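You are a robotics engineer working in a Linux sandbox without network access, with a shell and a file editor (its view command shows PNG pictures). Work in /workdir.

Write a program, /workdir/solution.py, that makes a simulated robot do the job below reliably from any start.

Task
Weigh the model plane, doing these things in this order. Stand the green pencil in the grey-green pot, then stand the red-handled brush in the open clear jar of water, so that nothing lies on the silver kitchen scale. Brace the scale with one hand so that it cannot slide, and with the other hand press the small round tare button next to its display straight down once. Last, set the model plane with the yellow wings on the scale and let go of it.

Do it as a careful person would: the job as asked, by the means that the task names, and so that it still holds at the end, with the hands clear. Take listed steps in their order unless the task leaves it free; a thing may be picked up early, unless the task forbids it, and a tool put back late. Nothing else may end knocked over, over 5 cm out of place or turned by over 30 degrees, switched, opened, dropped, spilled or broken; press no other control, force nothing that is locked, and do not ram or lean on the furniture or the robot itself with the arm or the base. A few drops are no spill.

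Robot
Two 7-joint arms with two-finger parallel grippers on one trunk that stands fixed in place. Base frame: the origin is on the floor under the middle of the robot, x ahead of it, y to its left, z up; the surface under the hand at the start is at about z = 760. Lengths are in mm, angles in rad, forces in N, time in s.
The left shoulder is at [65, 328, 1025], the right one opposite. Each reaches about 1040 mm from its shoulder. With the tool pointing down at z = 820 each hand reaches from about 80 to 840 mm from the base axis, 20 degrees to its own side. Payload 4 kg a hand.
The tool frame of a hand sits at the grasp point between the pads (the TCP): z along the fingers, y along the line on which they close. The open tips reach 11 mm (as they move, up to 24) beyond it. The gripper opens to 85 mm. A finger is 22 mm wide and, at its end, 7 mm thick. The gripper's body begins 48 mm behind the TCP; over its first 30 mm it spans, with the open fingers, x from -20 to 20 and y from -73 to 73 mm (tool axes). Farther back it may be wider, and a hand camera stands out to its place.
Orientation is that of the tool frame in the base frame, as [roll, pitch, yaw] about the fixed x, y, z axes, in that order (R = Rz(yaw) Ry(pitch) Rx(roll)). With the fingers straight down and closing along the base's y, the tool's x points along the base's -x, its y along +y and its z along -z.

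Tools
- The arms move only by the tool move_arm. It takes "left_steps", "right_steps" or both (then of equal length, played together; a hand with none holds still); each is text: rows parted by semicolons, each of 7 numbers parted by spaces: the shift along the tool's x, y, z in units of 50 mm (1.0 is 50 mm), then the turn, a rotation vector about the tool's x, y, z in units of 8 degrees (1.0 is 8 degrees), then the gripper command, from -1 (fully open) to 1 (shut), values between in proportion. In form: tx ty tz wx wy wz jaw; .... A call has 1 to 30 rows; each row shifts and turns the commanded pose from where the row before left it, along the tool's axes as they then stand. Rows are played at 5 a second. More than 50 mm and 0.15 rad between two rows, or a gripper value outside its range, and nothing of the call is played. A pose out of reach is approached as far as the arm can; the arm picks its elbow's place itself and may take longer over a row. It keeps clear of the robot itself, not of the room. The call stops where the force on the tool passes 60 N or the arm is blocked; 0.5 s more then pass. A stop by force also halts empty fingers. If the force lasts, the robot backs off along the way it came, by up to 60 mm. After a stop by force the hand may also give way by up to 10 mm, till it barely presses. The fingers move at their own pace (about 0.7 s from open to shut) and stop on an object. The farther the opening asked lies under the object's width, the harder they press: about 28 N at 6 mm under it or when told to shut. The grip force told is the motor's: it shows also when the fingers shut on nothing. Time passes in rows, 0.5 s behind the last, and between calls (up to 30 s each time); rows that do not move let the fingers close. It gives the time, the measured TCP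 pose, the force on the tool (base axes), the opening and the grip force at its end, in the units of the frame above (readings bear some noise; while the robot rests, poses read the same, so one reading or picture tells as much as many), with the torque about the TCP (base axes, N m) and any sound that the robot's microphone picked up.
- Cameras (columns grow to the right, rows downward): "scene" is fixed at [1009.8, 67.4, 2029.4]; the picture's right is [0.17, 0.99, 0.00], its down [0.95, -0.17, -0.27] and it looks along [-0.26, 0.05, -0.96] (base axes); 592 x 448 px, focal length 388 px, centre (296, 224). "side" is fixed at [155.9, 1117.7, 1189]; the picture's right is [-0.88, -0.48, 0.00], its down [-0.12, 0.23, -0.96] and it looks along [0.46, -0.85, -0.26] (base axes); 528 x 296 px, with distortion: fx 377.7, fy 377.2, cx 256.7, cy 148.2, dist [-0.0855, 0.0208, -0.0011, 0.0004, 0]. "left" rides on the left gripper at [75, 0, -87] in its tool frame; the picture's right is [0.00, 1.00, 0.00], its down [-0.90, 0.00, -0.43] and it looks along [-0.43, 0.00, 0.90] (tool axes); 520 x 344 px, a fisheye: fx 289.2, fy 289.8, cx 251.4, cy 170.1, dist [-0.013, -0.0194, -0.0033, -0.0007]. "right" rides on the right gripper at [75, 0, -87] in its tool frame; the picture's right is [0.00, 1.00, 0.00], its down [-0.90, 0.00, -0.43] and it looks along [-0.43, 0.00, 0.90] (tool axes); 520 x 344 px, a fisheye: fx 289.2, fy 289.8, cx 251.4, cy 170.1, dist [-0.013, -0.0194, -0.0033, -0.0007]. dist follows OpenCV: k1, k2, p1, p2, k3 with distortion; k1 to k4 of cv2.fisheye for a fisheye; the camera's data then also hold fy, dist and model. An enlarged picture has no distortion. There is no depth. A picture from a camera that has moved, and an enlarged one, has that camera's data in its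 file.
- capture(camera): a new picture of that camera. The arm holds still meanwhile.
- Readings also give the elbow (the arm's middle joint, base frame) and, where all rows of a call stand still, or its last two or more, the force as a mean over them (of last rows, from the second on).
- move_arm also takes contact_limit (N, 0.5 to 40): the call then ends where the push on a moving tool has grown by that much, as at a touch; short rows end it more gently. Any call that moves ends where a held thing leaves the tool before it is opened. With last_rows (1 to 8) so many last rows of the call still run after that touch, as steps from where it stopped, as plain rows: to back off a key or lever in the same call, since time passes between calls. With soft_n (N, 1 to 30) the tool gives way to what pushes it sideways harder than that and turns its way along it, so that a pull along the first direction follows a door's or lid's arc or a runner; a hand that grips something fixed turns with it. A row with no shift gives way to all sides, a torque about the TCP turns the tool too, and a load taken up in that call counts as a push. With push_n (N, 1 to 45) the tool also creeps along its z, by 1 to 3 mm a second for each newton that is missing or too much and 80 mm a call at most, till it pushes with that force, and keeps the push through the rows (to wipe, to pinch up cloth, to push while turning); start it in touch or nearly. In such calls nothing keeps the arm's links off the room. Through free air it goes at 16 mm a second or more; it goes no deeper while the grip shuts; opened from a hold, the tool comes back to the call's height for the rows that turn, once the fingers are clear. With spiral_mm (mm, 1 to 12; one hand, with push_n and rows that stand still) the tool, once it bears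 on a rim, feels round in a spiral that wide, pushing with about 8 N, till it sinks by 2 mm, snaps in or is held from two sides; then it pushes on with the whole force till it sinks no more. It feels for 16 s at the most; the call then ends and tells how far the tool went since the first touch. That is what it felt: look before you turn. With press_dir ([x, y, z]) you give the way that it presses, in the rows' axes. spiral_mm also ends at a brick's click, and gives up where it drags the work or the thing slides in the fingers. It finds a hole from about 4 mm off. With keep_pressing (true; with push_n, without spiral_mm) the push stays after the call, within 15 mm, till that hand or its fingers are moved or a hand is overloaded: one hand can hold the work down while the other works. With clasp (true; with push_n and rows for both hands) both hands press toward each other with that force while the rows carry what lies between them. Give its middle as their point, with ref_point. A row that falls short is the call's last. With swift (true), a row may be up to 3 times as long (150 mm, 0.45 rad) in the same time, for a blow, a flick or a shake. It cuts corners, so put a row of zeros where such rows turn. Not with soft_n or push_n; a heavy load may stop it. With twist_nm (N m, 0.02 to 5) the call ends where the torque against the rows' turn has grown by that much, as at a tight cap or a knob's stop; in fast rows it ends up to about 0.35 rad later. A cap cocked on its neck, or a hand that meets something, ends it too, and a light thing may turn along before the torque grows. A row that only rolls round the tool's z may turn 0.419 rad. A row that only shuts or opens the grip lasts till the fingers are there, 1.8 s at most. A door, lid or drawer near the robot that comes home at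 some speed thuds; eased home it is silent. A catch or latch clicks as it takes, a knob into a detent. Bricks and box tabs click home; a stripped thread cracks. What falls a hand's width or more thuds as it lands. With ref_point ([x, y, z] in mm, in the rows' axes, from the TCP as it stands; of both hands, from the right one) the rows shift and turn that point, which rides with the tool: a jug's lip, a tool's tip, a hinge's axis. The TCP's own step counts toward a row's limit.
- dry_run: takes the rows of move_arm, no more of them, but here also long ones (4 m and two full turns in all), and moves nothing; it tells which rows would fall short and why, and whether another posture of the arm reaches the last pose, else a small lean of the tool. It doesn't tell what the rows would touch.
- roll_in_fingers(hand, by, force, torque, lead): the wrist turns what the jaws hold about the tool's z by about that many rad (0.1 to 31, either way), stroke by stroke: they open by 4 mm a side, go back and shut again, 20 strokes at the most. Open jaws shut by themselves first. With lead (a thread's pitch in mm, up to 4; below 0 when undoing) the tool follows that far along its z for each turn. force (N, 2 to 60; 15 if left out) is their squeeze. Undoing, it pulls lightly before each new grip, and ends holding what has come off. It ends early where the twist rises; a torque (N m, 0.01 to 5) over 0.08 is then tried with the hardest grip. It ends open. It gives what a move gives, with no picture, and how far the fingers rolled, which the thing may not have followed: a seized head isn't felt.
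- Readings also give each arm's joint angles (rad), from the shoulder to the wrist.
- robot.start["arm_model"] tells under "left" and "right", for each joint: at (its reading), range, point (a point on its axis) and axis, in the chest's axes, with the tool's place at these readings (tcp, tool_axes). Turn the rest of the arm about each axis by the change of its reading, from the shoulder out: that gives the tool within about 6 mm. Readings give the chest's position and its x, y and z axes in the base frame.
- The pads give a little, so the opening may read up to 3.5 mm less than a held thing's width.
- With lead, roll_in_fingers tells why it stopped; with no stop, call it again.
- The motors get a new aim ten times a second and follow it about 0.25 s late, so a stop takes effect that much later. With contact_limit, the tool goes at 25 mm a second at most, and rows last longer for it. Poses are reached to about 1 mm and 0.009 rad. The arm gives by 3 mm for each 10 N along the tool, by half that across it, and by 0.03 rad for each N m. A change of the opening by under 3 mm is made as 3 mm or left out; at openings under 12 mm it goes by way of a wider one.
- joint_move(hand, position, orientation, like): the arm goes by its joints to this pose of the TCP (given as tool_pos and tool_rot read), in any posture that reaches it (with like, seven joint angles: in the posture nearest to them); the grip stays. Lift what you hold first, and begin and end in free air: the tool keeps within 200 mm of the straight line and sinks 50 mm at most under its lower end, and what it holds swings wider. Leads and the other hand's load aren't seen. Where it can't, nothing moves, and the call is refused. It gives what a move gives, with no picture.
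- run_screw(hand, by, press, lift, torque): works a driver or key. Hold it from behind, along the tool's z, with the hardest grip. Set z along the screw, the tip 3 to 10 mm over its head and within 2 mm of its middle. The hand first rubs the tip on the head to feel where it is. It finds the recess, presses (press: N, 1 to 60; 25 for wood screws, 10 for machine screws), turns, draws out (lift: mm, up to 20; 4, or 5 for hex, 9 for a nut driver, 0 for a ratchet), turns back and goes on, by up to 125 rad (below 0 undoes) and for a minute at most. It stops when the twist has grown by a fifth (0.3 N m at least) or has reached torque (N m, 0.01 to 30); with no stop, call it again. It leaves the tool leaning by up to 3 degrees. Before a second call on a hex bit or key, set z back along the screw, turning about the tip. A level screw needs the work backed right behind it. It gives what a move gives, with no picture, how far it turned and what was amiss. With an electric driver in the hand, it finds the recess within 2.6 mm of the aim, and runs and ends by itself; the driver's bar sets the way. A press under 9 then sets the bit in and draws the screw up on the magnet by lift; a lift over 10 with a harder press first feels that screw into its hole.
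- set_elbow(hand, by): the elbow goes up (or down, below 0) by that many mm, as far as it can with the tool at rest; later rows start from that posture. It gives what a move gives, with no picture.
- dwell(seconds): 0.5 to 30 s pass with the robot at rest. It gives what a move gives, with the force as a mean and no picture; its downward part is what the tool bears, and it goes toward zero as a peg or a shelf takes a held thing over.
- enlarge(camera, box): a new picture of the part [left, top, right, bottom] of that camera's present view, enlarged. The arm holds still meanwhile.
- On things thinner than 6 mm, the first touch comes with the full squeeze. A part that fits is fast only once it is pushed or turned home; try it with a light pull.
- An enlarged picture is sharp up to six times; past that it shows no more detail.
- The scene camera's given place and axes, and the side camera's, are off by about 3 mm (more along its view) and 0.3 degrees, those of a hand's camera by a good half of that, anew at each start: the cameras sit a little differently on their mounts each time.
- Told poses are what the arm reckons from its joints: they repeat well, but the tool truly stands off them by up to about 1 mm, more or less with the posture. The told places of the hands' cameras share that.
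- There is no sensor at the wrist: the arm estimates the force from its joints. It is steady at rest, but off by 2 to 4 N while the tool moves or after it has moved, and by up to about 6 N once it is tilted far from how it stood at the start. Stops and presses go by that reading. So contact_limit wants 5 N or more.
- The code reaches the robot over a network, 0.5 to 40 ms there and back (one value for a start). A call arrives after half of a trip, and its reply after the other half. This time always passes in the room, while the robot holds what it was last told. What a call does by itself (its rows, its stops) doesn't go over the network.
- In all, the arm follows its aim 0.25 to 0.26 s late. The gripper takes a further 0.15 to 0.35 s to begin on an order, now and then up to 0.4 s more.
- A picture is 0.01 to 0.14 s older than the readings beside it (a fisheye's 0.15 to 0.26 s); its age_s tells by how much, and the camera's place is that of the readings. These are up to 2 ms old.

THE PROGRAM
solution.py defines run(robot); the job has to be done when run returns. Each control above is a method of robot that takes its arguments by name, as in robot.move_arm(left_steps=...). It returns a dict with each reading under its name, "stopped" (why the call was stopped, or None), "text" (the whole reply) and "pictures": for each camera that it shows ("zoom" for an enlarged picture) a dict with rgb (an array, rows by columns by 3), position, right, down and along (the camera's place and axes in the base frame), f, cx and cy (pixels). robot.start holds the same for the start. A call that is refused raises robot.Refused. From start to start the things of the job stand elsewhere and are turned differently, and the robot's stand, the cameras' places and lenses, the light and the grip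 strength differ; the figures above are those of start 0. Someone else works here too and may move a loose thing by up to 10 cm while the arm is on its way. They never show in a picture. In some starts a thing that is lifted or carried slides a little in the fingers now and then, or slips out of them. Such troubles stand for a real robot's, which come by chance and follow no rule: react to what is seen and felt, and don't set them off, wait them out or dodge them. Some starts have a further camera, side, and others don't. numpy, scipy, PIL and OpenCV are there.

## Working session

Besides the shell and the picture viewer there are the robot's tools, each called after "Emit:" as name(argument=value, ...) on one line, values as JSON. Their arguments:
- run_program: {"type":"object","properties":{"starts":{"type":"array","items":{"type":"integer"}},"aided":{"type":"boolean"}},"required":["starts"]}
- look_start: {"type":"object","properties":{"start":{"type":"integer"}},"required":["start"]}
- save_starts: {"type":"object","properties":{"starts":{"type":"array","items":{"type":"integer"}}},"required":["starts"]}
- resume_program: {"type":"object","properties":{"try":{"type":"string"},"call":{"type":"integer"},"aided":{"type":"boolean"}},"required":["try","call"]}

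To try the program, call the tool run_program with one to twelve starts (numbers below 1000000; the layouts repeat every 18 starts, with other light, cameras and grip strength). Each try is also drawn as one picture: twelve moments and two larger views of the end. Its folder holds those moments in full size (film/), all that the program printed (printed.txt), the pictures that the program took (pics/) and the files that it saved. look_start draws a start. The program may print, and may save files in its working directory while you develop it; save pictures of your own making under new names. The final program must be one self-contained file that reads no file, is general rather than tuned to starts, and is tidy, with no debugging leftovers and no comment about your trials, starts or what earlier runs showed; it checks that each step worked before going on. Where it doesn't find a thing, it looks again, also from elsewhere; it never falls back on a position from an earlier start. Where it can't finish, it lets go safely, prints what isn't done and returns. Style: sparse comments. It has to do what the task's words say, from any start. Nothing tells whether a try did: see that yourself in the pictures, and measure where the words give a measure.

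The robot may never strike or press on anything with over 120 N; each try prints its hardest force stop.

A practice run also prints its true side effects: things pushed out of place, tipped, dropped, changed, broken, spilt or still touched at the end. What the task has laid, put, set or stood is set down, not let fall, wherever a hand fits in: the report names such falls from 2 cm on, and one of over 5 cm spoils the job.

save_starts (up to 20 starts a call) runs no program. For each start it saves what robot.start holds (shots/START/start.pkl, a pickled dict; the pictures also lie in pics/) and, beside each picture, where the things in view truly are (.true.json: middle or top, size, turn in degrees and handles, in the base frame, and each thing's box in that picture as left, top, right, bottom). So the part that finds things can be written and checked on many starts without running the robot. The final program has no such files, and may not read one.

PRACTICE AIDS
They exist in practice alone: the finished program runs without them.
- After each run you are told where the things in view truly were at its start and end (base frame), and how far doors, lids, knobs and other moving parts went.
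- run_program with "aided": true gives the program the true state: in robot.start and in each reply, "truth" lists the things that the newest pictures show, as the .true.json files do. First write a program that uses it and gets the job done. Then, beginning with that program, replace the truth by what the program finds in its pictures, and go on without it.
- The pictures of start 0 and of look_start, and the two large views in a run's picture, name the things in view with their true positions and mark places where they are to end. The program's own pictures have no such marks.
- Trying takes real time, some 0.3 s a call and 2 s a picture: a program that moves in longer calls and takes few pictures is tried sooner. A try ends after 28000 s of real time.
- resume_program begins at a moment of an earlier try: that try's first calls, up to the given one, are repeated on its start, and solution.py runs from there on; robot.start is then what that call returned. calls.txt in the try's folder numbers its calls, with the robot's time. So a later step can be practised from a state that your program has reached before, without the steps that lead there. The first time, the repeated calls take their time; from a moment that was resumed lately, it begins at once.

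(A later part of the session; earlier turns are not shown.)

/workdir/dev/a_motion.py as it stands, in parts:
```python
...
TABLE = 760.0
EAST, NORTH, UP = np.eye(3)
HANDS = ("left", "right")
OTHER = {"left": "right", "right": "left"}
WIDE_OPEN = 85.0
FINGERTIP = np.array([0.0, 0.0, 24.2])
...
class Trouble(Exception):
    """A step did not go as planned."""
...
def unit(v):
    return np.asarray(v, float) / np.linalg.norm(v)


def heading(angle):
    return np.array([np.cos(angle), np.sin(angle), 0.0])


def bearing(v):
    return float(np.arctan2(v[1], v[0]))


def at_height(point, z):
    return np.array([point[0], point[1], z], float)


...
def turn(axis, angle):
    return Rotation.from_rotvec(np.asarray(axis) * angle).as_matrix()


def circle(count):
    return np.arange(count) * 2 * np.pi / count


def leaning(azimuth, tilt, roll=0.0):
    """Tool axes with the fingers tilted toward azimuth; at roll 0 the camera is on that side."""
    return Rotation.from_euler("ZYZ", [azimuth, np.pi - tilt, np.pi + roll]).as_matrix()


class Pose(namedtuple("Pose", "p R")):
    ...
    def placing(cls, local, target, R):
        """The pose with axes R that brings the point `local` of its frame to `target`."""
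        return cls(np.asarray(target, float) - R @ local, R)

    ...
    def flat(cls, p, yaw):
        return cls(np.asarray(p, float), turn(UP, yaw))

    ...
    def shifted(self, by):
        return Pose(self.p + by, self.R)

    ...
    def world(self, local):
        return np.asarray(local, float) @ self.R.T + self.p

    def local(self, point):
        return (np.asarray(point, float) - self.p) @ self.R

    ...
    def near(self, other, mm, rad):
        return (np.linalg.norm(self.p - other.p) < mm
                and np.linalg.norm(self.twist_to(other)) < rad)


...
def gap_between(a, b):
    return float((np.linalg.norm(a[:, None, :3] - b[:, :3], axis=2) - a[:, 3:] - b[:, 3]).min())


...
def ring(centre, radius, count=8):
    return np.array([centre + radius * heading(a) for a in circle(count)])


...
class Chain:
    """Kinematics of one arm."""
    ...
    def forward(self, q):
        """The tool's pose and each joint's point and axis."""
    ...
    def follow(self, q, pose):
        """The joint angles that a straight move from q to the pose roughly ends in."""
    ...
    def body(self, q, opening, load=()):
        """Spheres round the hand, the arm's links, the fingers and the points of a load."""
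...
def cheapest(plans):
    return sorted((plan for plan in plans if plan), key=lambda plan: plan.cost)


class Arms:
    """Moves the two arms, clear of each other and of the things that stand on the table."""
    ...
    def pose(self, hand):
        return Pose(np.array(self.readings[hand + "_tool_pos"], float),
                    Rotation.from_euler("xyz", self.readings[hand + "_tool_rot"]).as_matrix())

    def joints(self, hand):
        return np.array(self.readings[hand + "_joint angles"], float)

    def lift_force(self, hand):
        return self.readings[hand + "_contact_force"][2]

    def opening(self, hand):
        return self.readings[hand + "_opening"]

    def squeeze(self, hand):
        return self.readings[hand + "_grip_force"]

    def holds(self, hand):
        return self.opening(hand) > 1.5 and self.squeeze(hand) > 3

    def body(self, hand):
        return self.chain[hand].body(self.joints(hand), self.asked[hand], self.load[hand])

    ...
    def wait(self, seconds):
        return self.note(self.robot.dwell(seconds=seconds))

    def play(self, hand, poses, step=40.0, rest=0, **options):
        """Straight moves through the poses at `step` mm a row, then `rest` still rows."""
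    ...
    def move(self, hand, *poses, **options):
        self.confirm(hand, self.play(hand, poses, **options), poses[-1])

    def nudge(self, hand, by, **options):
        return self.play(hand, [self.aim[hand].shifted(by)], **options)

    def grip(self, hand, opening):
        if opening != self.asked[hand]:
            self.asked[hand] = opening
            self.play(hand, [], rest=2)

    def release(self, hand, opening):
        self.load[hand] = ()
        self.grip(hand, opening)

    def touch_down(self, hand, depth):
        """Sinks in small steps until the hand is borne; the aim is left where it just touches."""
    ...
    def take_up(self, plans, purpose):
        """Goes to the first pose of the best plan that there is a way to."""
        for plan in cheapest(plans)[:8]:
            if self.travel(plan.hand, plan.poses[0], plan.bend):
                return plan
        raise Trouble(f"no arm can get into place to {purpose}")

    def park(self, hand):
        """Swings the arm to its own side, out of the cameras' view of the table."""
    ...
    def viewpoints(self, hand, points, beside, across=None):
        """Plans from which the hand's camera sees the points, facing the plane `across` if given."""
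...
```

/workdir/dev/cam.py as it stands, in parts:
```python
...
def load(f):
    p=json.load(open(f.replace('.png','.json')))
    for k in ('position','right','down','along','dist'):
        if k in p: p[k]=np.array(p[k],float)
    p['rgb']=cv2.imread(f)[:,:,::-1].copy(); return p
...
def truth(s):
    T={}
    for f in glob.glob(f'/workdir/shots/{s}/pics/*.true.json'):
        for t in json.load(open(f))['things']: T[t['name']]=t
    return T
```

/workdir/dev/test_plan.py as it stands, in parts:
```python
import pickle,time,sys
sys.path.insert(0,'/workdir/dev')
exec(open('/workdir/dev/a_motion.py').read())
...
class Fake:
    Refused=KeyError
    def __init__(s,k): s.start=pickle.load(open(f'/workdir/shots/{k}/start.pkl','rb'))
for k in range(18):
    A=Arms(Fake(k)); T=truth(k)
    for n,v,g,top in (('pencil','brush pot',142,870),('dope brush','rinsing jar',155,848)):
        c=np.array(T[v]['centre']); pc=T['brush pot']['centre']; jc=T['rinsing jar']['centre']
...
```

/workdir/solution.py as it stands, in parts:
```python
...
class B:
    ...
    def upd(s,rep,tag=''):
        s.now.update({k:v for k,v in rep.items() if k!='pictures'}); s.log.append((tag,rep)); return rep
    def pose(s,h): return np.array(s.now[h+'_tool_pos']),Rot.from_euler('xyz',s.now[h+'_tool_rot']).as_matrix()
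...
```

```bash
cd /workdir && cat > dev/b_vision.py <<'E'
# ---------------------------------------------------------------- pictures

def project(picture, points):
    """Pixel (column, row) of each point, pixel centres at whole numbers."""
    offset = np.asarray(points, float) - picture["position"]
    x, y, z = (offset @ picture[axis] for axis in ("right", "down", "along"))
    if picture.get("model") == "fisheye":
        radius = np.hypot(x, y) + 1e-9
        angle = np.minimum(np.arctan2(radius, z), 1.35)
        scale = angle * np.polyval([*picture["dist"][::-1], 1], angle ** 2) / radius
    else:
        scale = 1 / np.maximum(z, 1.0)
    return np.stack([picture["cx"] + picture["f"] * x * scale,
                     picture["cy"] + picture.get("fy", picture["f"]) * y * scale], -1) - 0.5


class Eyes:
    """Takes enlarged pictures of given places with the scene camera or a hand's camera."""

    def __init__(self, robot, arms):
        self.robot, self.arms = robot, arms
        self.first = robot.start["pictures"]
        self.first_pose = {hand: arms.pose(hand) for hand in HANDS}

    def camera(self, name):
        data = dict(self.first[name])
        if name in HANDS:
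            then, now = self.first_pose[name], self.arms.pose(name)
            data["position"] = now.world(then.local(data["position"]))
            for axis in ("right", "down", "along"):
                data[axis] = now.R @ then.R.T @ data[axis]
        return data

    def picture(self, name, points):
        data = self.camera(name)
        size = np.array(data["rgb"].shape[1::-1])
        pixels = project(data, points).clip(0, size)
        middle = (pixels.min(0) + pixels.max(0)) / 2
        share = max((np.ptp(pixels, axis=0) / size).max(), 1 / 6)
        if share > (0.7 if name in HANDS else 0.9):
            return self.robot.capture(camera=name)["pictures"][name]
        half = size * share / 2
        middle = middle.clip(half, size - half)
        box = [int(round(x)) for x in (*(middle - half), *(middle + half))]
        return self.robot.enlarge(camera=name, box=box)["pictures"]["zoom"]


class Stick:
    """A pencil or brush. Its frame lies in the middle of the paint, x toward its working end."""

    def __init__(self, name, colour, paint, width, tip, butt, grip):
        self.name, self.colour, self.paint, self.width = name, colour, paint, width
        self.tip, self.butt, self.grip = tip, butt, grip
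        self.reach = max(tip, butt)


class Vessel:
    def __init__(self, name, radius, rim, height):
        self.name, self.reach, self.rim, self.height = name, radius, rim, height


class Scale:
    name, reach, height = "scale", 120.0, 18.0
    BUTTON = np.array([48.5, -73.5, 3.0])
    # The strip that holds the display does not weigh, so a hand resting there leaves the tare true.
    BRACE = np.array([-54.0, -71.0, 0.0])
    PAN = np.array([0.0, 20.0, 0.0])


class Plane:
    name, reach, height = "plane", 180.0, 12.0
    NOSE = np.array([-37.0, 0.0, 6.0])


PENCIL = Stick("pencil", "green", paint=136.0, width=7.5, tip=84.0, butt=90.0, grip=-57.0)
BRUSH = Stick("brush", "red", paint=131.0, width=9.5, tip=124.5, butt=65.5, grip=-26.0)
POT = Vessel("pot", radius=38.0, rim=36.0, height=110.0)
JAR = Vessel("jar", radius=34.0, rim=29.0, height=88.0)
SCALE, PLANE = Scale(), Plane()


E
cat > dev/c_job.py <<'E'
# ---------------------------------------------------------------- the job

STICK_OPENING = 30.0
PLANE_OPENING = 62.0
LEAN = 0.2
FLOOR = TABLE + 6.0

Grasp = namedtuple("Grasp", "cost pick tip")


class Job:
    def __init__(self, robot):
        self.arms = Arms(robot)
        self.eyes = Eyes(robot, self.arms)
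        self.where = {}
        self.way_back = None

    def remember(self, thing, pose):
        self.where[thing] = pose
        if isinstance(thing, Vessel):
            self.arms.posts[thing] = (*pose.p[:2], thing.reach, pose.p[2])
        return pose

    # ------------------------------------------------------------ pencil and brush

    @staticmethod
    def grasp_pose(stick, lying, tilt, roll):
        """The fingers lean toward the working end and pinch the stick with their lowest corners."""
        corner = FINGERTIP - EAST * 11 * np.cos(roll)
        under = lying.world(EAST * stick.grip) - UP * stick.width / 2
        return Pose.placing(corner, under, leaning(lying.yaw, tilt, roll))

    def insertion(self, vessel, held, stick, azimuth):
        """Tool poses with the held stick over the vessel, in its mouth and on its floor."""
        axis = -leaning(azimuth, np.pi - LEAN)[:, 2]
        side = np.cross(UP, heading(azimuth)) * np.sign(held.R[0, 0])
        R = np.column_stack([axis, side, np.cross(axis, side)]) @ held.R.T
        rim = self.where[vessel].p
        tips = (rim + UP * 35, rim - UP * 25, at_height(rim, FLOOR + 3))
        return [Pose.placing(held.world(EAST * stick.tip), tip - heading(azimuth) * back, R)
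                for tip, back in zip(tips, (0, 2, 8))]

    def insertions(self, hand, vessel, held, stick):
        return cheapest(self.arms.plan(hand, self.insertion(vessel, held, stick, azimuth),
                                       STICK_OPENING, skip=vessel) for azimuth in circle(24))

    @staticmethod
    def in_fingers(pose, lying):
        """The stick's frame in the tool frame; the jaws keep it in the tool's x-z plane."""
        axis = unit(lying.R[:, 0] @ pose.R * [1, 0, 1])
        return Pose(pose.local(lying.p) * [1, 0, 1], np.column_stack([axis, NORTH, np.cross(axis, NORTH)]))

    def choose_grasp(self, stick, vessel):
        lying, options = self.where[stick], []
        for hand, tilt, roll in product(HANDS, (0.35, 0.15, 0.55), (0.0, np.pi)):
            pose = self.grasp_pose(stick, lying, tilt, roll)
            pick = self.arms.plan(hand, [pose.shifted(UP * 120), pose], STICK_OPENING)
            if pick:
                held = self.in_fingers(pose, lying)
                options += [(pick.cost + put.cost + 2 * abs(tilt - 0.3), pick, put, held, tilt, roll)
                            for put in self.insertions(hand, vessel, held, stick)[:3]]
        for _, pick, put, held, tilt, roll in sorted(options, key=lambda option: option[0]):
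            views = self.views_of_insertion(put, vessel, held, stick, pick.body)
            if views:
                return pick, put, views, tilt, roll
        raise Trouble(f"no arm can take the {stick.name} to the {vessel.name}")

    def views_of_insertion(self, put, vessel, held, stick, avoid):
        shaft = put.poses[0].world(held.world(np.outer(np.linspace(stick.tip, stick.grip + 50, 3), EAST)))
        points = np.vstack([ring(self.where[vessel].p, vessel.rim, 4), shaft])
        views = self.arms.viewpoints(OTHER[put.hand], points, put.body[:len(put.body) // 3],
                                     put.poses[0].R[:, 1])
        return [view for view in views if gap_between(view.body, np.vstack([put.body, avoid])) > 40]

    def pick_stick(self, hand, stick, tilt, roll):
        arms = self.arms
        for height in (120, 45, 45, 45):
            lying = self.look(stick, hand)
            if lying is None:
                raise Trouble(f"the {stick.name} is no longer where it was")
            pose = self.grasp_pose(stick, lying, tilt, roll)
            if height < 100 and pose.shifted(UP * height).near(arms.aim[hand], 5, 0.06):
                break
            if not arms.plan(hand, [pose.shifted(UP * 45), pose], STICK_OPENING):
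                raise Trouble(f"the {stick.name} has been moved")
            arms.move(hand, pose.shifted(UP * height), pose.shifted(UP * 45), step=25, rest=1)
        arms.move(hand, pose.shifted(UP * 15), pose.shifted(UP * 3), step=12, rest=2)
        touch = arms.touch_down(hand, 10)
        if touch is None:
            raise Trouble(f"the fingers found nothing under the {stick.name}")
        arms.move(hand, touch.shifted(UP * 1.3), rest=1)
        grasp = arms.aim[hand]
        arms.grip(hand, 0.0)
        if not arms.holds(hand) or arms.opening(hand) > 2 * stick.width:
            raise Trouble(f"the fingers missed the {stick.name}")
        held = self.in_fingers(pose, lying)
        arms.load[hand] = held.world(np.outer(np.linspace(-stick.butt, stick.tip, 8), EAST))
        self.way_back = grasp
        arms.move(hand, grasp.shifted(UP * 20), grasp.shifted(UP * 120), step=25)
        return held

    def stand(self, stick, vessel):
        arms = self.arms
        self.survey(POT, JAR, SCALE, stick)
        pick, put, views, tilt, roll = self.choose_grasp(stick, vessel)
        hand, watcher = pick.hand, OTHER[pick.hand]
        arms.grip(watcher, WIDE_OPEN)
        arms.take_up(views, f"watch the {vessel.name}")
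        self.look(vessel, watcher)
        arms.grip(hand, STICK_OPENING)
        arms.take_up([pick], f"take the {stick.name}")
        held = self.pick_stick(hand, stick, tilt, roll)
        azimuth = bearing(put.poses[0].R[:, 2])
        put = arms.plan(hand, self.insertion(vessel, held, stick, azimuth), STICK_OPENING, skip=vessel)
        arms.take_up([put], f"stand the {stick.name} in the {vessel.name}")
        self.look(vessel, watcher)
        held = self.look_in_hand(stick, hand, held)
        over, mouth, floor = self.insertion(vessel, held, stick, azimuth)
        arms.move(hand, over, mouth, step=15)
        self.look_in_hand(stick, hand, held)
        arms.play(hand, [floor], step=5, rest=1, contact_limit=6)
        arms.release(hand, STICK_OPENING)
        back = arms.aim[hand].shifted(-60 * floor.R[:, 2])
        arms.move(hand, back, back.shifted(UP * 80), step=20)
        self.stands_in(stick, vessel, watcher)

    # ------------------------------------------------------------ taring

    def choose_hands(self):
        """Plans for the hand that presses the button and for the one that braces the scale."""
        scale, pairs = self.where[SCALE], []
        for hand in HANDS:
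            presses = []
            for azimuth in circle(12):
                pose = Pose.placing(FINGERTIP, scale.world(SCALE.BUTTON), leaning(scale.yaw + azimuth, 0))
                presses.append(self.arms.plan(hand, [pose.shifted(UP * 90), pose], 0))
            braces = []
            for azimuth, tilt, roll in product(circle(12), (0.35, 0.6), (0, np.pi)):
                pose = self.brace_pose(leaning(scale.yaw + azimuth, tilt, roll))
                braces.append(self.arms.plan(OTHER[hand], [pose.shifted(UP * 90), pose], 0))
            for press, brace in product(cheapest(presses), cheapest(braces)):
                gap = gap_between(press.body, brace.body[len(brace.body) // 2:])
                if gap > 25:
                    pairs.append((press.cost + brace.cost + 4 * np.exp(-gap / 30), press, brace))
        if not pairs:
            raise Trouble("the two hands cannot both reach the scale")
        return min(pairs, key=lambda pair: pair[0])[1:]

    def brace_pose(self, R):
        corner = FINGERTIP - EAST * 11 * np.sign(R[2, 0])
        return Pose.placing(corner, self.where[SCALE].world(SCALE.BRACE), R)

    def tare(self):
        arms = self.arms
        self.survey(POT, JAR, SCALE)
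        press, brace = self.choose_hands()
        for hand in HANDS:
            arms.grip(hand, 0.0)
        arms.take_up([brace], "brace the scale")
        self.look(SCALE, brace.hand)
        pose = self.brace_pose(brace.poses[0].R)
        arms.move(brace.hand, pose.shifted(UP * 30), pose.shifted(UP * 3), step=20, rest=2)
        if arms.touch_down(brace.hand, 10) is None:
            raise Trouble("the bracing hand did not find the scale")
        arms.play(brace.hand, [], rest=8, push_n=10, keep_pressing=True,
                  press_dir=(-UP @ pose.R).tolist())
        arms.take_up([press], "press the button")
        scale = self.look(SCALE, press.hand)
        pose = Pose.placing(FINGERTIP, scale.world(SCALE.BUTTON), press.poses[0].R)
        arms.move(press.hand, pose.shifted(UP * 30), pose.shifted(UP * 4), step=20, rest=2)
        free, clicked = arms.lift_force(press.hand), False
        for depth in (6.5, 1.5, 1.5, 1.5, 1.5):
            clicked |= "click" in arms.nudge(press.hand, -UP * depth, step=3, rest=1)["text"]
            if arms.lift_force(press.hand) - free > (4 if clicked else 12):
                break
        arms.move(press.hand, pose.shifted(UP * 90), step=25)
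        arms.wait(3)
        arms.move(press.hand, pose.shifted(UP * 130 + 60 * scale.R[:, 0]))
        arms.aim[brace.hand] = arms.pose(brace.hand)
        arms.nudge(brace.hand, UP * 90)
        self.look(SCALE, brace.hand)

    # ------------------------------------------------------------ the plane

    @staticmethod
    def nose_grasp(plane, tilt, roll):
        return Pose.placing(FINGERTIP, plane.world(PLANE.NOSE), leaning(plane.yaw, tilt, roll))

    def weigh(self):
        arms = self.arms
        self.survey(POT, JAR, SCALE, PLANE)
        plane, scale = self.where[PLANE], self.where[SCALE]
        goal = Pose.flat(scale.world(SCALE.PAN) + UP * PLANE.height, plane.yaw)
        options = []
        for hand, tilt, roll in product(HANDS, (0.1, 0.25, 0.4, 0.55), (0, np.pi)):
            a, b = self.nose_grasp(plane, tilt, roll), self.nose_grasp(goal, tilt, roll)
            plan = arms.plan(hand, [a.shifted(UP * 110), a, b.shifted(UP * 80), b], PLANE_OPENING)
            if plan:
                options.append((plan.cost, plan, tilt, roll))
        _, plan, tilt, roll = min(options, key=lambda option: option[0])
        hand = plan.hand
        arms.grip(hand, PLANE_OPENING)
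        arms.take_up([plan], "take the plane")
        plane = self.look(PLANE, hand)
        pose = self.nose_grasp(plane, tilt, roll)
        arms.move(hand, pose.shifted(UP * 50), step=25, rest=1)
        plane = self.look(PLANE, hand)
        pose = self.nose_grasp(plane, tilt, roll)
        arms.move(hand, pose.shifted(UP * 50))
        arms.move(hand, pose, step=5, rest=1, contact_limit=6)
        arms.grip(hand, 31.0)
        arms.load[hand] = [FINGERTIP]
        self.look(PLANE, hand)
        arms.move(hand, pose.shifted(UP * 8), pose.shifted(UP * 15 - plane.R[:, 1] * 25), step=8)
        arms.move(hand, pose.shifted(UP * 70 - plane.R[:, 1] * 30), step=20)
        scale = self.look(SCALE, "scene")
        goal = Pose.flat(scale.world(SCALE.PAN) + UP * PLANE.height, plane.yaw)
        down = self.nose_grasp(goal, tilt, roll)
        arms.move(hand, down.shifted(UP * 52), step=25, rest=1)
        self.look(SCALE, "scene")
        self.look(SCALE, hand)
        arms.move(hand, down.shifted(UP * 4), step=10, rest=2)
        arms.touch_down(hand, 10)
        arms.release(hand, PLANE_OPENING)
        arms.move(hand, down.shifted(UP * 100), step=20)
        self.look(SCALE, hand)
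        arms.park(hand)
        self.survey(SCALE, PLANE)


def run(robot):
    job = Job(robot)
    job.stand(PENCIL, POT)
    job.stand(BRUSH, JAR)
    job.tare()
    job.weigh()
E
cat > dev/d_log.py <<'E'


# ---- dev: call log
import pickle as _pk, time as _tm
class _Spy:
    def __init__(s, robot):
        s._r=robot; s.start=robot.start; s.Refused=robot.Refused; s.f=open('log.txt','w'); s.n=0; s.truth={}; s.recs=[]; s.last=None
        s._t(robot.start)
    def _t(s,rep):
        for t in rep.get('truth',[]) or []:
            o=s.truth.get(t['name'])
            if o and t['name'] in ('brush pot','rinsing jar','kitchen scale','model plane','pencil','dope brush','paste glass') and np.linalg.norm(np.subtract(o['centre'],t['centre']))>2.5:
                s.say('      truth',t['name'],t['centre'],t.get('yaw'),t.get('tilt'))
            s.truth[t['name']]=t
    def say(s,*a): print(*a,file=s.f,flush=True)
    def __getattr__(s,name):
        def call(**k):
            try: rep=getattr(s._r,name)(**k)
            except s.Refused as e:
                s.say('REFUSED',name,str(k)[:300],e); raise
            s.n+=1
            if name in('enlarge','capture'): s.say(s.n,name,k)
            elif name=='dry_run': s.say(s.n,name,rep['text'])
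            else:
                h=k.get('hand') or ('left' if 'left_steps' in k or name=='dwell' else 'right')
                ex=[l for l in rep['text'].split('\n') if not l.startswith(('left_','right_','chest','clock')) and 'joints allow' not in l]
                s.say(s.n,rep['clock'],name,h,{a:b for a,b in k.items() if a in('contact_limit','push_n')} or '',rep[h+'_tool_pos'],'F',rep[h+'_contact_force'],'op',rep[h+'_opening'],rep[h+'_grip_force'],'q',np.round(rep[h+'_joint angles'],1).tolist() if name=='joint_move' else '',rep['stopped'] or '',ex or '')
            s._t(rep)
            return rep
        return call
_run=run
def run(robot):
    global SPY
    SPY=_Spy(robot); t=_tm.time()
    try: _run(SPY)
    finally:
        _pk.dump(SPY.recs,open('recs.pkl','wb')); SPY.say('real',_tm.time()-t)
E
cat > dev/e_truth.py <<'E'
_N={'pencil':'pencil','brush':'dope brush','pot':'brush pot','jar':'rinsing jar','scale':'kitchen scale','plane':'model plane'}
def _true(thing):
    t=SPY.truth[_N[thing.name]]; c=np.array(t['centre']); y=np.radians(t['yaw'])
    if thing is PENCIL: return Pose.flat(c+heading(y)*3,y)
    if thing is BRUSH: return Pose.flat(c-heading(y)*29.5,y)
    if thing is PLANE: return Pose.flat(at_height(c-heading(y+np.pi/2)*59,t['foot_top_z'][0]+12),y+np.pi/2)
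    return Pose.flat(at_height(c,t['foot_top_z'][1]),y)
def _rec(kind,thing,cam,pic,**k): SPY.recs.append(dict(kind=kind,thing=thing.name if thing else None,cam=cam,pic=pic,truth=dict(SPY.truth),n=SPY.n,**k))
def _look(self,thing,cam):
    p=self.where.get(thing) or _true(thing)
    if thing is PLANE: p=_true(thing)
    pic=self.eyes.picture(cam,ring(p.p,thing.reach+35,16)); _rec('look',thing,cam,pic)
    return self.remember(thing,_true(thing))
def _survey(self,*things):
    for h in HANDS: self.arms.park(h)
    _rec('over',None,'scene',self.eyes.picture('scene',np.array(list(product((230,760),(-560,420),(780,))))))
    _rec('all',None,'scene',SPY.capture(camera='scene')['pictures']['scene'])
    for t in things: self.look(t,'scene')
def _lih(self,stick,hand,held):
    P=self.arms.pose(hand); c=P.world(held.world(EAST*(stick.tip-stick.butt)/2))
    pts=np.array([c+115*(P.R[:,0]*np.cos(a)+P.R[:,2]*np.sin(a)) for a in circle(12)])
    _rec('inhand',stick,OTHER[hand],self.eyes.picture(OTHER[hand],pts),tool=tuple(P),held=tuple(held))
    SPY.say('   expected centre',c.round(1))
    return held
def _si(self,stick,vessel,watcher):
    r=self.where[vessel].p
    _rec('stands',stick,watcher,self.eyes.picture(watcher,np.vstack([ring(r+UP*100,80),ring(r-UP*90,50)])))
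    t=SPY.truth[_N[stick.name]]; c=np.array(t['centre'])
    top=c+(at_height(c-r,0))*1.3
    self.arms.posts[stick]=(*top[:2],25,t['foot_top_z'][1])
Job.look=_look;Job.survey=_survey;Job.look_in_hand=_lih;Job.stands_in=_si
E
cat > dev/build.sh <<'E'
#!/bin/bash
cd /workdir/dev; cat a_motion.py b_vision.py c_job.py "$@" > ../solution.py; python3 -m py_compile ../solution.py && rm -rf ../__pycache__
E
chmod +x dev/build.sh; dev/build.sh d_log.py e_truth.py
cat > dev/fake.py <<'E'
import pickle,sys,os
sys.path.insert(0,'/workdir/dev')
exec(open('/workdir/solution.py').read())
from cam import truth
class Fake:
    Refused=KeyError
    def __init__(s,k):
        s.start=pickle.load(open(f'/workdir/shots/{k}/start.pkl','rb')); s.T=truth(k); s.start['truth']=list(s.T.values()); s.r=dict(s.start); s.c={h:Chain(s.start,h) for h in HANDS}; s.k=0
    def P(s,h): return Pose(np.array(s.r[h+'_tool_pos']),Rotation.from_euler('xyz',s.r[h+'_tool_rot']).as_matrix())
    def set(s,h,P,q):
        s.r[h+'_tool_pos']=P.p.round(1).tolist(); s.r[h+'_tool_rot']=Rotation.from_matrix(P.R).as_euler('xyz').tolist(); s.r[h+'_joint angles']=list(q); s.r['text']='click'; s.r['truth']=list(s.T.values()); return dict(s.r)
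    def joint_move(s,hand,position,orientation,like): return s.set(hand,Pose(np.array(position),Rotation.from_euler('xyz',orientation).as_matrix()),like)
    def dwell(s,seconds): return dict(s.r)
    def move_arm(s,**k):
        h='left' if 'left_steps' in k else 'right'; P=s.P(h); q=np.array(s.r[h+'_joint angles'])
        for row in k[h+'_steps'].split(';'):
            v=np.array(row.split(),float); P=Pose(P.p+P.R@v[:3]*50,P.R@turn(np.radians(v[3:6]*8),1)); q=s.c[h].follow(q,P)
        s.r[h+'_opening']=max(6,(1-v[6])*42.5); s.r[h+'_grip_force']=20
        if 'contact_limit' in k and s.k<2:
            n,v=(('pencil','brush pot'),('dope brush','rinsing jar'))[s.k]; s.k+=1
            s.T[n]=dict(s.T[n],centre=list(at_height(s.T[v]['centre'],850)+20*unit(at_height(P.R[:,2],0))),foot_top_z=[766,935+10*s.k])
        return s.set(h,P,q)
    def capture(s,camera): return dict(pictures=s.start['pictures'])
    def enlarge(s,camera,box): return dict(pictures={'zoom':s.start['pictures'][camera]})
Arms.touch_down=lambda s,h,d: s.aim[h].shifted(-3*UP)
os.makedirs('/tmp/f',exist_ok=True); os.chdir('/tmp/f')
import traceback
for k in map(int,sys.argv[1:]):
    try: run(Fake(k)); print(k,'ok',SPY.n)
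    except Exception as e: print(k,repr(e),[f.name+str(f.lineno) for f in traceback.extract_tb(e.__traceback__)][3:])
E
time python3 dev/fake.py $(seq 0 17)
```

```text
0 ok 117
1 Trouble('no arm can get into place to take the pencil') ['stand588', 'take_up360']
2 Trouble('no arm can get into place to take the pencil') ['stand588', 'take_up360']
3 Trouble('no arm can get into place to take the pencil') ['stand588', 'take_up360']
4 Trouble('no arm can get into place to take the pencil') ['stand588', 'take_up360']
5 ok 115
6 Trouble('no arm can get into place to watch the pot') ['stand585', 'take_up360']
7 ok 119
8 ok 120
9 ok 118
10 Trouble('no arm can get into place to take the pencil') ['stand588', 'take_up360']
11 ok 117
12 ok 119
13 ok 115
14 ok 115
15 Trouble('no arm can get into place to take the pencil') ['stand588', 'take_up360']
16 ok 115
17 Trouble('no arm can take the brush to the jar') ['stand582', 'choose_grasp543']<string>:585: UserWarning: Gimbal lock detected. Setting third angle to zero since it is not possible to uniquely determine all angles.
<string>:731: UserWarning: Gimbal lock detected. Setting third angle to zero since it is not possible to uniquely determine all angles.

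real	0m41.462s
user	0m41.253s
sys	0m0.224s
```

```bash
cd /workdir && cat > dev/dbg.py <<'E'
import sys
src=open('/workdir/dev/fake.py').read().split('import traceback')[0]
exec(src)
np.set_printoptions(precision=2,suppress=True,linewidth=170)
oc=Job.choose_grasp
def cg(self,stick,vessel):
    if stick is BRUSH:
        print(self.arms.posts.values())
        lying=self.where[stick]
        for hand, tilt, roll in product(HANDS, (0.35, 0.15, 0.55), (0.0, np.pi)):
            pose = self.grasp_pose(stick, lying, tilt, roll)
            pick = self.arms.plan(hand, [pose.shifted(UP * 120), pose], STICK_OPENING)
            held = self.in_fingers(pose, lying)
            ins=self.insertions(hand, vessel, held, stick)
            print(hand,tilt,round(roll),pick and round(pick.cost,2),[(round(np.degrees(bearing(p.poses[0].R[:,2]))),round(float(p.cost),1)) for p in ins[:6]], pick and [len(self.views_of_insertion(p,vessel,held,stick,pick.body)) for p in ins[:2]],ins and ins[0].poses[0].R[2])
    return oc(self,stick,vessel)
Job.choose_grasp=cg
try: run(Fake(17))
except Trouble as e: print(e)
E
python3 dev/dbg.py 2>&1 | sed 's/np.float64//g'
```

```text
dict_values([(0.0, 0.0, 70.0, 2200.0), ((499.0), (-260.0), 38.0, (870.0)), ((471.0), (-380.0), 34.0, (848.0)), ((487.094323925284), (-304.43258800929715), 25, 945)])
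left 0.35 0 0.74 [] [] []
left 0.35 3 0.8 [] [] []
left 0.15 0 0.76 [] [] []
left 0.15 3 0.84 [] [] []
left 0.55 0 0.79 [] [] []
left 0.55 3 0.79 [] [] []
right 0.35 0 None [(75, 1.1), (60, 1.3), (90, 1.4), (45, 1.8), (105, 2.1)] None [-0.85  0.   -0.52]
right 0.35 3 None [(75, 1.1), (60, 1.3), (90, 1.4), (45, 1.7), (105, 2.1)] None [ 0.85  0.   -0.52]
right 0.15 0 None [(75, 1.3), (60, 1.3), (90, 1.8), (45, 1.9)] None [-0.94  0.   -0.34]
right 0.15 3 None [(75, 1.3), (60, 1.4), (90, 1.7), (45, 1.9)] None [ 0.94  0.   -0.34]
right 0.55 0 None [(75, 1.0), (90, 1.3), (60, 1.3), (105, 1.7), (45, 1.7), (120, 2.4)] None [-0.73  0.   -0.68]
right 0.55 3 None [(75, 1.0), (60, 1.2), (90, 1.2), (45, 1.6), (105, 1.7), (30, 2.3)] None [ 0.73  0.   -0.68]
no arm can take the brush to the jar
```

Emit:
run_program(starts=[0,5,7], aided=true)

```text
start 0: the program crashed; ended at 87 s after 53 calls; force stops 0; side effects: dope brush is still touched; picture: runs/008_start0/film.png
truly, at the start (base frame, mm): pencil middle [419.0, 213.0, 782.0], turned -63.0 degrees; brush pot middle [364.0, -4.0, 815.0], turned 45.0 degrees; model stand middle [1178.0, 428.0, 789.0], turned 66.0 degrees; dope brush middle [475.0, 248.0, 783.0], turned -63.0 degrees; rinsing jar middle [523.0, -120.0, 804.0], turned 104.0 degrees; kitchen scale middle [430.0, 219.0, 769.0], turned -63.0 degrees; kitchen scale tare button middle [387.0, 142.0, 779.0], slid to -0.0 (shut 0.0, open 2.0); model plane middle [804.0, 362.0, 793.0], turned -58.0 degrees; wing frame middle [680.0, -70.0, 762.0], turned -86.0 degrees; tissue scrap middle [655.0, 209.0, 780.0], its own corners [[628.0, 196.0, 793.0], [680.0, 213.0, 801.0], [679.0, 227.0, 768.0], [629.0, 211.0, 761.0]], 41% lying open
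truly, at the end (base frame, mm): pencil middle [355.0, -12.0, 841.0], turned 50.0 degrees; brush pot middle [364.0, -4.0, 815.0], turned 45.0 degrees; model stand middle [1178.0, 428.0, 789.0], turned 66.0 degrees; dope brush middle [474.0, 248.0, 904.0], turned -63.0 degrees; rinsing jar middle [523.0, -120.0, 804.0], turned 104.0 degrees; kitchen scale middle [430.0, 219.0, 769.0], turned -63.0 degrees; kitchen scale tare button middle [387.0, 142.0, 779.0], slid to -0.0 (shut 0.0, open 2.0); model plane middle [804.0, 362.0, 793.0], turned -58.0 degrees; tissue scrap middle [655.0, 209.0, 780.0], its own corners [[628.0, 196.0, 793.0], [680.0, 213.0, 801.0], [679.0, 227.0, 768.0], [629.0, 211.0, 761.0]], 41% lying open; wheel middle [656.0, 253.0, 761.0], turned -70.0 degrees; wheel on a stick middle [657.0, 208.0, 776.0], turned 17.0 degrees; tissue scrap middle [664.0, 246.0, 762.0], its own corners [[653.0, 282.0, 762.0], [624.0, 249.0, 761.0], [681.0, 212.0, 760.0], [700.0, 242.0, 761.0]], 100% lying open; rudder middle [655.0, 397.0, 761.0], turned -88.0 degrees; tissue square middle [661.0, 389.0, 761.0], its own corners [[624.0, 432.0, 760.0], [625.0, 347.0, 760.0], [699.0, 350.0, 760.0], [696.0, 427.0, 760.0]], 100% lying open; cocktail stick middle [667.0, 179.0, 769.0], turned 17.0 degrees; paste glass middle [657.0, 499.0, 788.0], turned -90.0 degrees
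truly, parts that move: kitchen scale tare button slides from 0 (shut) to 2 (open) mm: -0 at the start, -0 to -0 on the way, -0 at the end
Traceback (most recent call last):
  File "solution.py", line 748, in run
    try: _run(SPY)
         ~~~~^^^^^
  File "solution.py", line 711, in run
    job.stand(BRUSH, JAR)
    ~~~~~~~~~^^^^^^^^^^^^
  File "solution.py", line 592, in stand
    arms.take_up([put], f"stand the {stick.name} in the {vessel.name}")
    ~~~~~~~~~~~~^^^^^^^^^^^^^^^^^^^^^^^^^^^^^^^^^^^^^^^^^^^^^^^^^^^^^^^
  File "solution.py", line 360, in take_up
    raise Trouble(f"no arm can get into place to {purpose}")
<run_path>.Trouble: no arm can get into place to stand the brush in the jar

start 5: the program crashed; ended at 35 s after 23 calls; force stops 0; side effects: pencil is still touched; picture: runs/008_start5/film.png
truly, at the start (base frame, mm): pencil middle [443.0, 176.0, 782.0], turned -89.0 degrees; brush pot middle [585.0, -374.0, 815.0], turned -6.0 degrees; model stand middle [1188.0, 404.0, 789.0], turned 48.0 degrees; dope brush middle [508.0, 182.0, 783.0], turned -89.0 degrees; rinsing jar middle [403.0, -380.0, 804.0], turned 17.0 degrees; kitchen scale middle [455.0, 176.0, 769.0], turned -89.0 degrees; kitchen scale tare button middle [382.0, 126.0, 779.0], slid to -0.0 (shut 0.0, open 2.0); model plane middle [804.0, 312.0, 793.0], turned -58.0 degrees
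truly, at the end (base frame, mm): pencil middle [443.0, 176.0, 902.0], turned -89.0 degrees; brush pot middle [585.0, -374.0, 815.0], turned -6.0 degrees; model stand middle [1188.0, 404.0, 789.0], turned 48.0 degrees; dope brush middle [508.0, 182.0, 783.0], turned -89.0 degrees; rinsing jar middle [403.0, -380.0, 804.0], turned 17.0 degrees; kitchen scale middle [455.0, 176.0, 769.0], turned -89.0 degrees; kitchen scale tare button middle [382.0, 126.0, 779.0], slid to -0.0 (shut 0.0, open 2.0); model plane middle [804.0, 312.0, 793.0], turned -58.0 degrees; tissue scrap middle [655.0, 159.0, 780.0], its own corners [[628.0, 146.0, 793.0], [680.0, 163.0, 801.0], [679.0, 177.0, 768.0], [629.0, 161.0, 761.0]], 41% lying open; wheel on a stick middle [657.0, 158.0, 776.0], turned 17.0 degrees; wheel middle [656.0, 203.0, 761.0], turned -70.0 degrees; tissue scrap middle [664.0, 196.0, 762.0], its own corners [[653.0, 232.0, 762.0], [624.0, 199.0, 761.0], [681.0, 162.0, 760.0], [700.0, 192.0, 761.0]], 100% lying open; cocktail stick middle [667.0, 129.0, 769.0], turned 17.0 degrees; rudder middle [655.0, 347.0, 761.0], turned -88.0 degrees; tissue square middle [661.0, 339.0, 761.0], its own corners [[624.0, 382.0, 760.0], [625.0, 297.0, 760.0], [699.0, 300.0, 760.0], [696.0, 377.0, 760.0]], 100% lying open; paste glass middle [657.0, 449.0, 788.0], turned -90.0 degrees
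truly, parts that move: kitchen scale tare button slides from 0 (shut) to 2 (open) mm: -0 at the start, -0 to -0 on the way, -0 at the end
Traceback (most recent call last):
  File "solution.py", line 748, in run
    try: _run(SPY)
         ~~~~^^^^^
  File "solution.py", line 710, in run
    job.stand(PENCIL, POT)
    ~~~~~~~~~^^^^^^^^^^^^^
  File "solution.py", line 592, in stand
    arms.take_up([put], f"stand the {stick.name} in the {vessel.name}")
    ~~~~~~~~~~~~^^^^^^^^^^^^^^^^^^^^^^^^^^^^^^^^^^^^^^^^^^^^^^^^^^^^^^^
  File "solution.py", line 360, in take_up
    raise Trouble(f"no arm can get into place to {purpose}")
<run_path>.Trouble: no arm can get into place to stand the pencil in the pot

start 7: the program crashed; ended at 39 s after 23 calls; force stops 0; side effects: pencil is still touched; picture: runs/008_start7/film.png
truly, at the start (base frame, mm): pencil middle [536.0, -45.0, 782.0], turned -92.0 degrees; brush pot middle [507.0, -442.0, 815.0], turned 140.0 degrees; model stand middle [1118.0, 318.0, 789.0], turned -178.0 degrees; dope brush middle [601.0, -42.0, 783.0], turned -92.0 degrees; rinsing jar middle [580.0, -214.0, 804.0], turned 137.0 degrees; kitchen scale middle [548.0, -45.0, 769.0], turned -92.0 degrees; kitchen scale tare button middle [473.0, -91.0, 779.0], slid to -0.0 (shut 0.0, open 2.0); model plane middle [854.0, 262.0, 793.0], turned -58.0 degrees; tissue scrap middle [705.0, 109.0, 780.0], its own corners [[678.0, 96.0, 793.0], [730.0, 113.0, 801.0], [729.0, 127.0, 768.0], [679.0, 111.0, 761.0]], 41% lying open; wheel on a stick middle [707.0, 108.0, 776.0], turned 17.0 degrees; wheel middle [706.0, 153.0, 761.0], turned -70.0 degrees; tissue scrap middle [714.0, 146.0, 762.0], its own corners [[703.0, 182.0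, 762.0], [674.0, 149.0, 761.0], [731.0, 112.0, 760.0], [750.0, 142.0, 761.0]], 100% lying open
truly, at the end (base frame, mm): pencil middle [536.0, -45.0, 902.0], turned -92.0 degrees; brush pot middle [507.0, -442.0, 815.0], turned 140.0 degrees; model stand middle [1118.0, 318.0, 789.0], turned -178.0 degrees; dope brush middle [601.0, -42.0, 783.0], turned -92.0 degrees; rinsing jar middle [580.0, -214.0, 804.0], turned 137.0 degrees; kitchen scale middle [548.0, -45.0, 769.0], turned -92.0 degrees; kitchen scale tare button middle [473.0, -91.0, 779.0], slid to -0.0 (shut 0.0, open 2.0); model plane middle [854.0, 262.0, 793.0], turned -58.0 degrees; tissue scrap middle [705.0, 109.0, 780.0], its own corners [[678.0, 96.0, 793.0], [730.0, 113.0, 801.0], [729.0, 127.0, 768.0], [679.0, 111.0, 761.0]], 41% lying open; wheel on a stick middle [707.0, 108.0, 776.0], turned 17.0 degrees; cocktail stick middle [717.0, 79.0, 769.0], turned 17.0 degrees; wheel middle [706.0, 153.0, 761.0], turned -70.0 degrees; tissue scrap middle [714.0, 146.0, 762.0], its own corners [[703.0, 182.0, 762.0], [674.0, 149.0, 761.0], [731.0, 112.0, 760.0], [750.0, 142.0, 761.0]], 100% lying open; wing frame middle [730.0, -170.0, 762.0], turned -86.0 degrees; tissue square middle [711.0, 289.0, 761.0], its own corners [[674.0, 332.0, 760.0], [675.0, 247.0, 760.0], [749.0, 250.0, 760.0], [746.0, 327.0, 760.0]], 100% lying open; tailplane frame middle [825.0, -170.0, 761.0], turned -95.0 degrees
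truly, parts that move: kitchen scale tare button slides from 0 (shut) to 2 (open) mm: -0 at the start, -0 to -0 on the way, -0 at the end
solution.py:585: UserWarning: Gimbal lock detected. Setting third angle to zero since it is not possible to uniquely determine all angles.
  arms.take_up(views, f"watch the {vessel.name}")
Traceback (most recent call last):
  File "solution.py", line 748, in run
    try: _run(SPY)
         ~~~~^^^^^
  File "solution.py", line 710, in run
    job.stand(PENCIL, POT)
    ~~~~~~~~~^^^^^^^^^^^^^
  File "solution.py", line 592, in stand
    arms.take_up([put], f"stand the {stick.name} in the {vessel.name}")
    ~~~~~~~~~~~~^^^^^^^^^^^^^^^^^^^^^^^^^^^^^^^^^^^^^^^^^^^^^^^^^^^^^^^
  File "solution.py", line 360, in take_up
    raise Trouble(f"no arm can get into place to {purpose}")
<run_path>.Trouble: no arm can get into place to stand the pencil in the pot
```

```bash
cd /workdir; ls runs; grep -v "enlarge\|capture" runs/008_start0/log.txt | cut -c1-170 | sed 's/move_arm/m/; s/, /,/g; s/  */ /g'
```

```text
002_start0
003_start0
004_start0
005_start0
006_start0
007_start1
008_start0
008_start5
008_start7
1 8.8 joint_move left [151.9,653.3,1094.3] F [1.8,0.5,0.6] op 85.1 0.2 q [-1.3,0.1,0.0,1.6,0.0,1.5,1.3] 
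2 14.8 joint_move right [151.0,-653.1,1094.3] F [0.0,0.6,0.8] op 85.1 0.1 q [-1.3,0.1,0.0,1.6,-0.0,1.5,1.1] 
9 19.7 joint_move right [407.9,-170.1,1024.8] F [-0.1,-1.4,1.2] op 85.1 0.0 q [-0.3,0.5,-0.0,1.8,-0.9,1.5,2.5] 
11 21.6 m left [151.0,653.3,1093.6] F [1.3,0.2,1.0] op 30.4 0.0 q 
12 25.3 joint_move left [395.4,259.0,924.9] F [2.9,1.5,-0.6] op 30.4 0.1 q [-0.1,0.2,-0.0,2.2,-0.5,0.7,1.6] 
14 27.1 m left [395.0,259.8,850.0] F [0.4,-0.2,0.3] op 30.4 0.0 q 
16 29.0 m left [394.8,259.4,808.2] F [1.1,2.7,0.4] op 30.4 0.1 q 
17 30.1 m left [395.0,259.5,805.5] F [0.4,2.5,0.3] op 30.4 0.1 q 
18 31.2 m left [395.0,259.1,804.1] F [-1.3,2.4,2.8] op 30.4 0.1 q 
19 32.4 m left [395.1,259.2,804.0] F [-1.3,2.6,8.3] op 30.4 0.0 q 
20 33.3 m left [395.2,259.6,804.9] F [-0.3,1.3,0.0] op 30.4 0.0 q 
21 34.6 m left [395.2,259.6,804.9] F [-0.3,1.4,0.1] op 7.7 27.7 q 
22 36.3 m left [395.3,259.7,925.2] F [-0.3,0.5,-1.3] op 7.7 27.6 q 
 truth pencil [418.0,213.0,902.0] -63.0 1
23 45.4 joint_move left [361.5,-8.1,1095.2] F [0.3,1.2,-0.7] op 7.7 27.6 q [0.2,0.4,0.0,1.6,-1.0,1.5,-1.0] 
 truth pencil [356.0,-18.0,1040.0] 58.0 79
24 46.3 m left [361.3,-8.8,1046.0] F [-2.0,0.2,-1.3] op 7.7 27.6 q 
 truth pencil [355.0,-19.0,990.0] 59.0 79
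 expected centre [355.1 -19.2 990.6]
27 48.0 m left [362.1,-6.4,985.4] F [-1.0,1.2,1.4] op 7.7 28.1 q 
 truth pencil [356.0,-17.0,930.0] 58.0 79
 expected centre [355.9 -16.8 930. ]
29 52.0 m left {'contact_limit': 6} [364.5,-2.1,910.5] F [-0.3,-0.3,0.1] op 7.7 28.2 q 
 truth pencil [359.0,-13.0,855.0] 58.0 79
30 53.5 m left [364.5,-2.1,910.5] F [-0.5,-0.1,0.1] op 30.1 0.1 q 
 truth pencil [355.0,-12.0,841.0] 50.0 60
31 55.8 m left [390.7,42.2,1021.5] F [-0.7,0.7,-1.5] op 30.1 0.0 q 
33 60.3 joint_move left [151.1,653.2,1094.4] F [0.3,1.4,-0.3] op 30.1 0.1 q [-1.3,0.1,0.0,1.6,-0.0,1.5,0.0] 
34 64.5 joint_move right [150.5,-653.4,1094.0] F [0.4,0.7,1.6] op 85.1 0.1 q [-1.2,0.1,0.1,1.6,-0.0,1.5,1.3] 
41 71.7 joint_move right [393.7,-45.1,1018.7] F [0.9,-0.9,1.4] op 85.1 0.0 q [1.1,0.3,-0.1,1.7,0.6,1.2,1.2] 
43 76.8 joint_move left [450.4,295.4,924.4] F [0.4,1.3,0.4] op 30.1 0.1 q [-0.2,0.3,-0.0,2.0,-0.5,0.8,-1.5] 
45 78.6 m left [450.3,295.3,850.2] F [0.4,0.7,0.5] op 30.1 0.1 q 
47 80.5 m left [450.8,295.5,807.9] F [0.7,-0.5,2.1] op 30.1 0.0 q 
48 81.7 m left [451.0,295.6,805.3] F [1.0,-0.9,1.7] op 30.1 0.0 q 
49 82.8 m left [451.2,295.3,804.1] F [2.5,-0.9,4.7] op 30.4 0.2 q 
50 83.7 m left [450.8,295.5,805.0] F [1.5,0.3,1.5] op 30.1 0.1 q 
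51 85.0 m left [450.8,295.6,805.1] F [1.7,0.3,1.5] op 8.0 27.9 q 
52 86.7 m left [450.5,295.9,925.4] F [0.6,1.1,-0.6] op 8.0 28.0 q 
 truth dope brush [474.0,248.0,904.0] -63.0 1
REFUSED joint_move {'hand': 'left','position': [520.8843102247483,-127.8958617342933,1082.8276018412978],'like': [0.3664337873962462,0.6956561263443218,0.0,1.20994
real 120.76911306381226
```

```bash
cd /workdir && grep -h "REFUSED\|joint_move" runs/008_start5/log.txt runs/008_start7/log.txt | sed -E 's/([0-9]\.[0-9]{2})[0-9]+/\1/g'; grep -h REFUSED runs/008_start0/log.txt | sed -E 's/([0-9]\.[0-9]{2})[0-9]+/\1/g'; grep real runs/008*/log.txt; ls -la --time-style=full-iso runs/008*/log.txt runs/008*/solution.py
python3 - <<'E'
import pickle
exec(open('/workdir/dev/a_motion.py').read())
np.set_printoptions(precision=2,suppress=True,linewidth=170)
c=Chain(pickle.load(open('/workdir/shots/0/start.pkl','rb')),'left')
for a,b in (([-0.1,0.2,-0.0,2.2,-0.5,0.7,1.6],[0.2,0.4,0.0,1.6,-1.0,1.5,-1.0]),):
    print(np.array([c.forward(q)[0].p for q in np.linspace(a,b,5)]).ravel())
E
```

```text
1 4.2 joint_move left  [150.8, 652.6, 1093.4] F [0.8, 0.8, 1.7] op 85.0 0.0 q [-1.3, 0.1, -0.0, 1.6, 0.0, 1.5, 1.4]  
2 8.6 joint_move right  [150.6, -653.4, 1094.5] F [-0.9, 0.3, 1.2] op 85.0 0.0 q [-1.2, 0.1, 0.1, 1.6, -0.0, 1.5, 1.3]  
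9 18.4 joint_move right  [465.9, -500.1, 1022.8] F [4.8, -1.5, -1.5] op 85.0 0.0 q [-1.1, 0.5, -0.0, 1.9, 2.1, -1.4, 0.7]  
12 24.2 joint_move left  [441.8, 228.0, 924.8] F [-0.4, 0.2, 0.1] op 30.0 0.0 q [-0.0, 0.3, 0.0, 1.9, -0.5, 0.9, 1.9]  
REFUSED joint_move {'hand': 'left', 'position': [586.37, -379.12, 1095.71], 'like': [0.78, 0.90, 0.0, 0.74, 2.39, -0.68, 0.92], 'orientation': [3.14, 1.02, 1.83]} it found no way there; nothing moved
1 4.6 joint_move left  [150.8, 653.3, 1093.9] F [0.6, 2.1, -2.0] op 85.2 0.2 q [-1.2, 0.1, 0.1, 1.6, -0.0, 1.5, 1.3]  
2 8.8 joint_move right  [150.3, -653.2, 1094.1] F [1.3, -1.5, -1.0] op 85.2 0.0 q [-1.3, 0.1, -0.0, 1.6, 0.0, 1.5, 1.4]  
9 20.0 joint_move left  [422.9, -296.5, 1001.1] F [-2.5, -1.2, -0.5] op 85.2 0.0 q [1.0, 0.9, -0.0, 2.0, 0.0, -1.3, 0.0]  
12 27.5 joint_move right  [537.9, 1.9, 923.9] F [0.9, -1.1, 0.0] op 30.0 0.0 q [0.7, 0.8, -0.0, 1.0, 0.1, 1.4, 0.8]  
REFUSED joint_move {'hand': 'right', 'position': [510.66, -438.33, 1090.40], 'like': [-0.90, 0.41, -0.0, 1.90, 1.91, -1.42, -0.82], 'orientation': [3.14, -1.22, 0.78 it found no way there; nothing moved
REFUSED joint_move {'hand': 'left', 'position': [520.88, -127.89, 1082.82], 'like': [0.36, 0.69, 0.0, 1.20, 2.07, -1.31, -1.33], 'orientation': [3.14, -1.02, -1.83 it found no way there; nothing moved
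runs/008_start0/log.txt:real 120.76911306381226
runs/008_start5/log.txt:real 42.181187868118286
runs/008_start7/log.txt:real 44.83709931373596
-rw-r--r-- 1 agent agent  4762 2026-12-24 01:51:38.791639406 +0000 runs/008_start0/log.txt
-rw-r--r-- 1 agent agent 35462 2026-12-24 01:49:36.921964874 +0000 runs/008_start0/solution.py
-rw-r--r-- 1 agent agent  2080 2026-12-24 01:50:19.071642986 +0000 runs/008_start5/log.txt
-rw-r--r-- 1 agent agent 35462 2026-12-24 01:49:35.791577039 +0000 runs/008_start5/solution.py
-rw-r--r-- 1 agent agent  2118 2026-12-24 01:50:22.863642815 +0000 runs/008_start7/log.txt
-rw-r--r-- 1 agent agent 35462 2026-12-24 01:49:37.017610146 +0000 runs/008_start7/solution.py
[ 395.13  266.15  912.86  414.76  195.62  948.52  423.61  122.24  996.31  419.14   52.9  1054.92  400.62   -5.35 1121.17]
```

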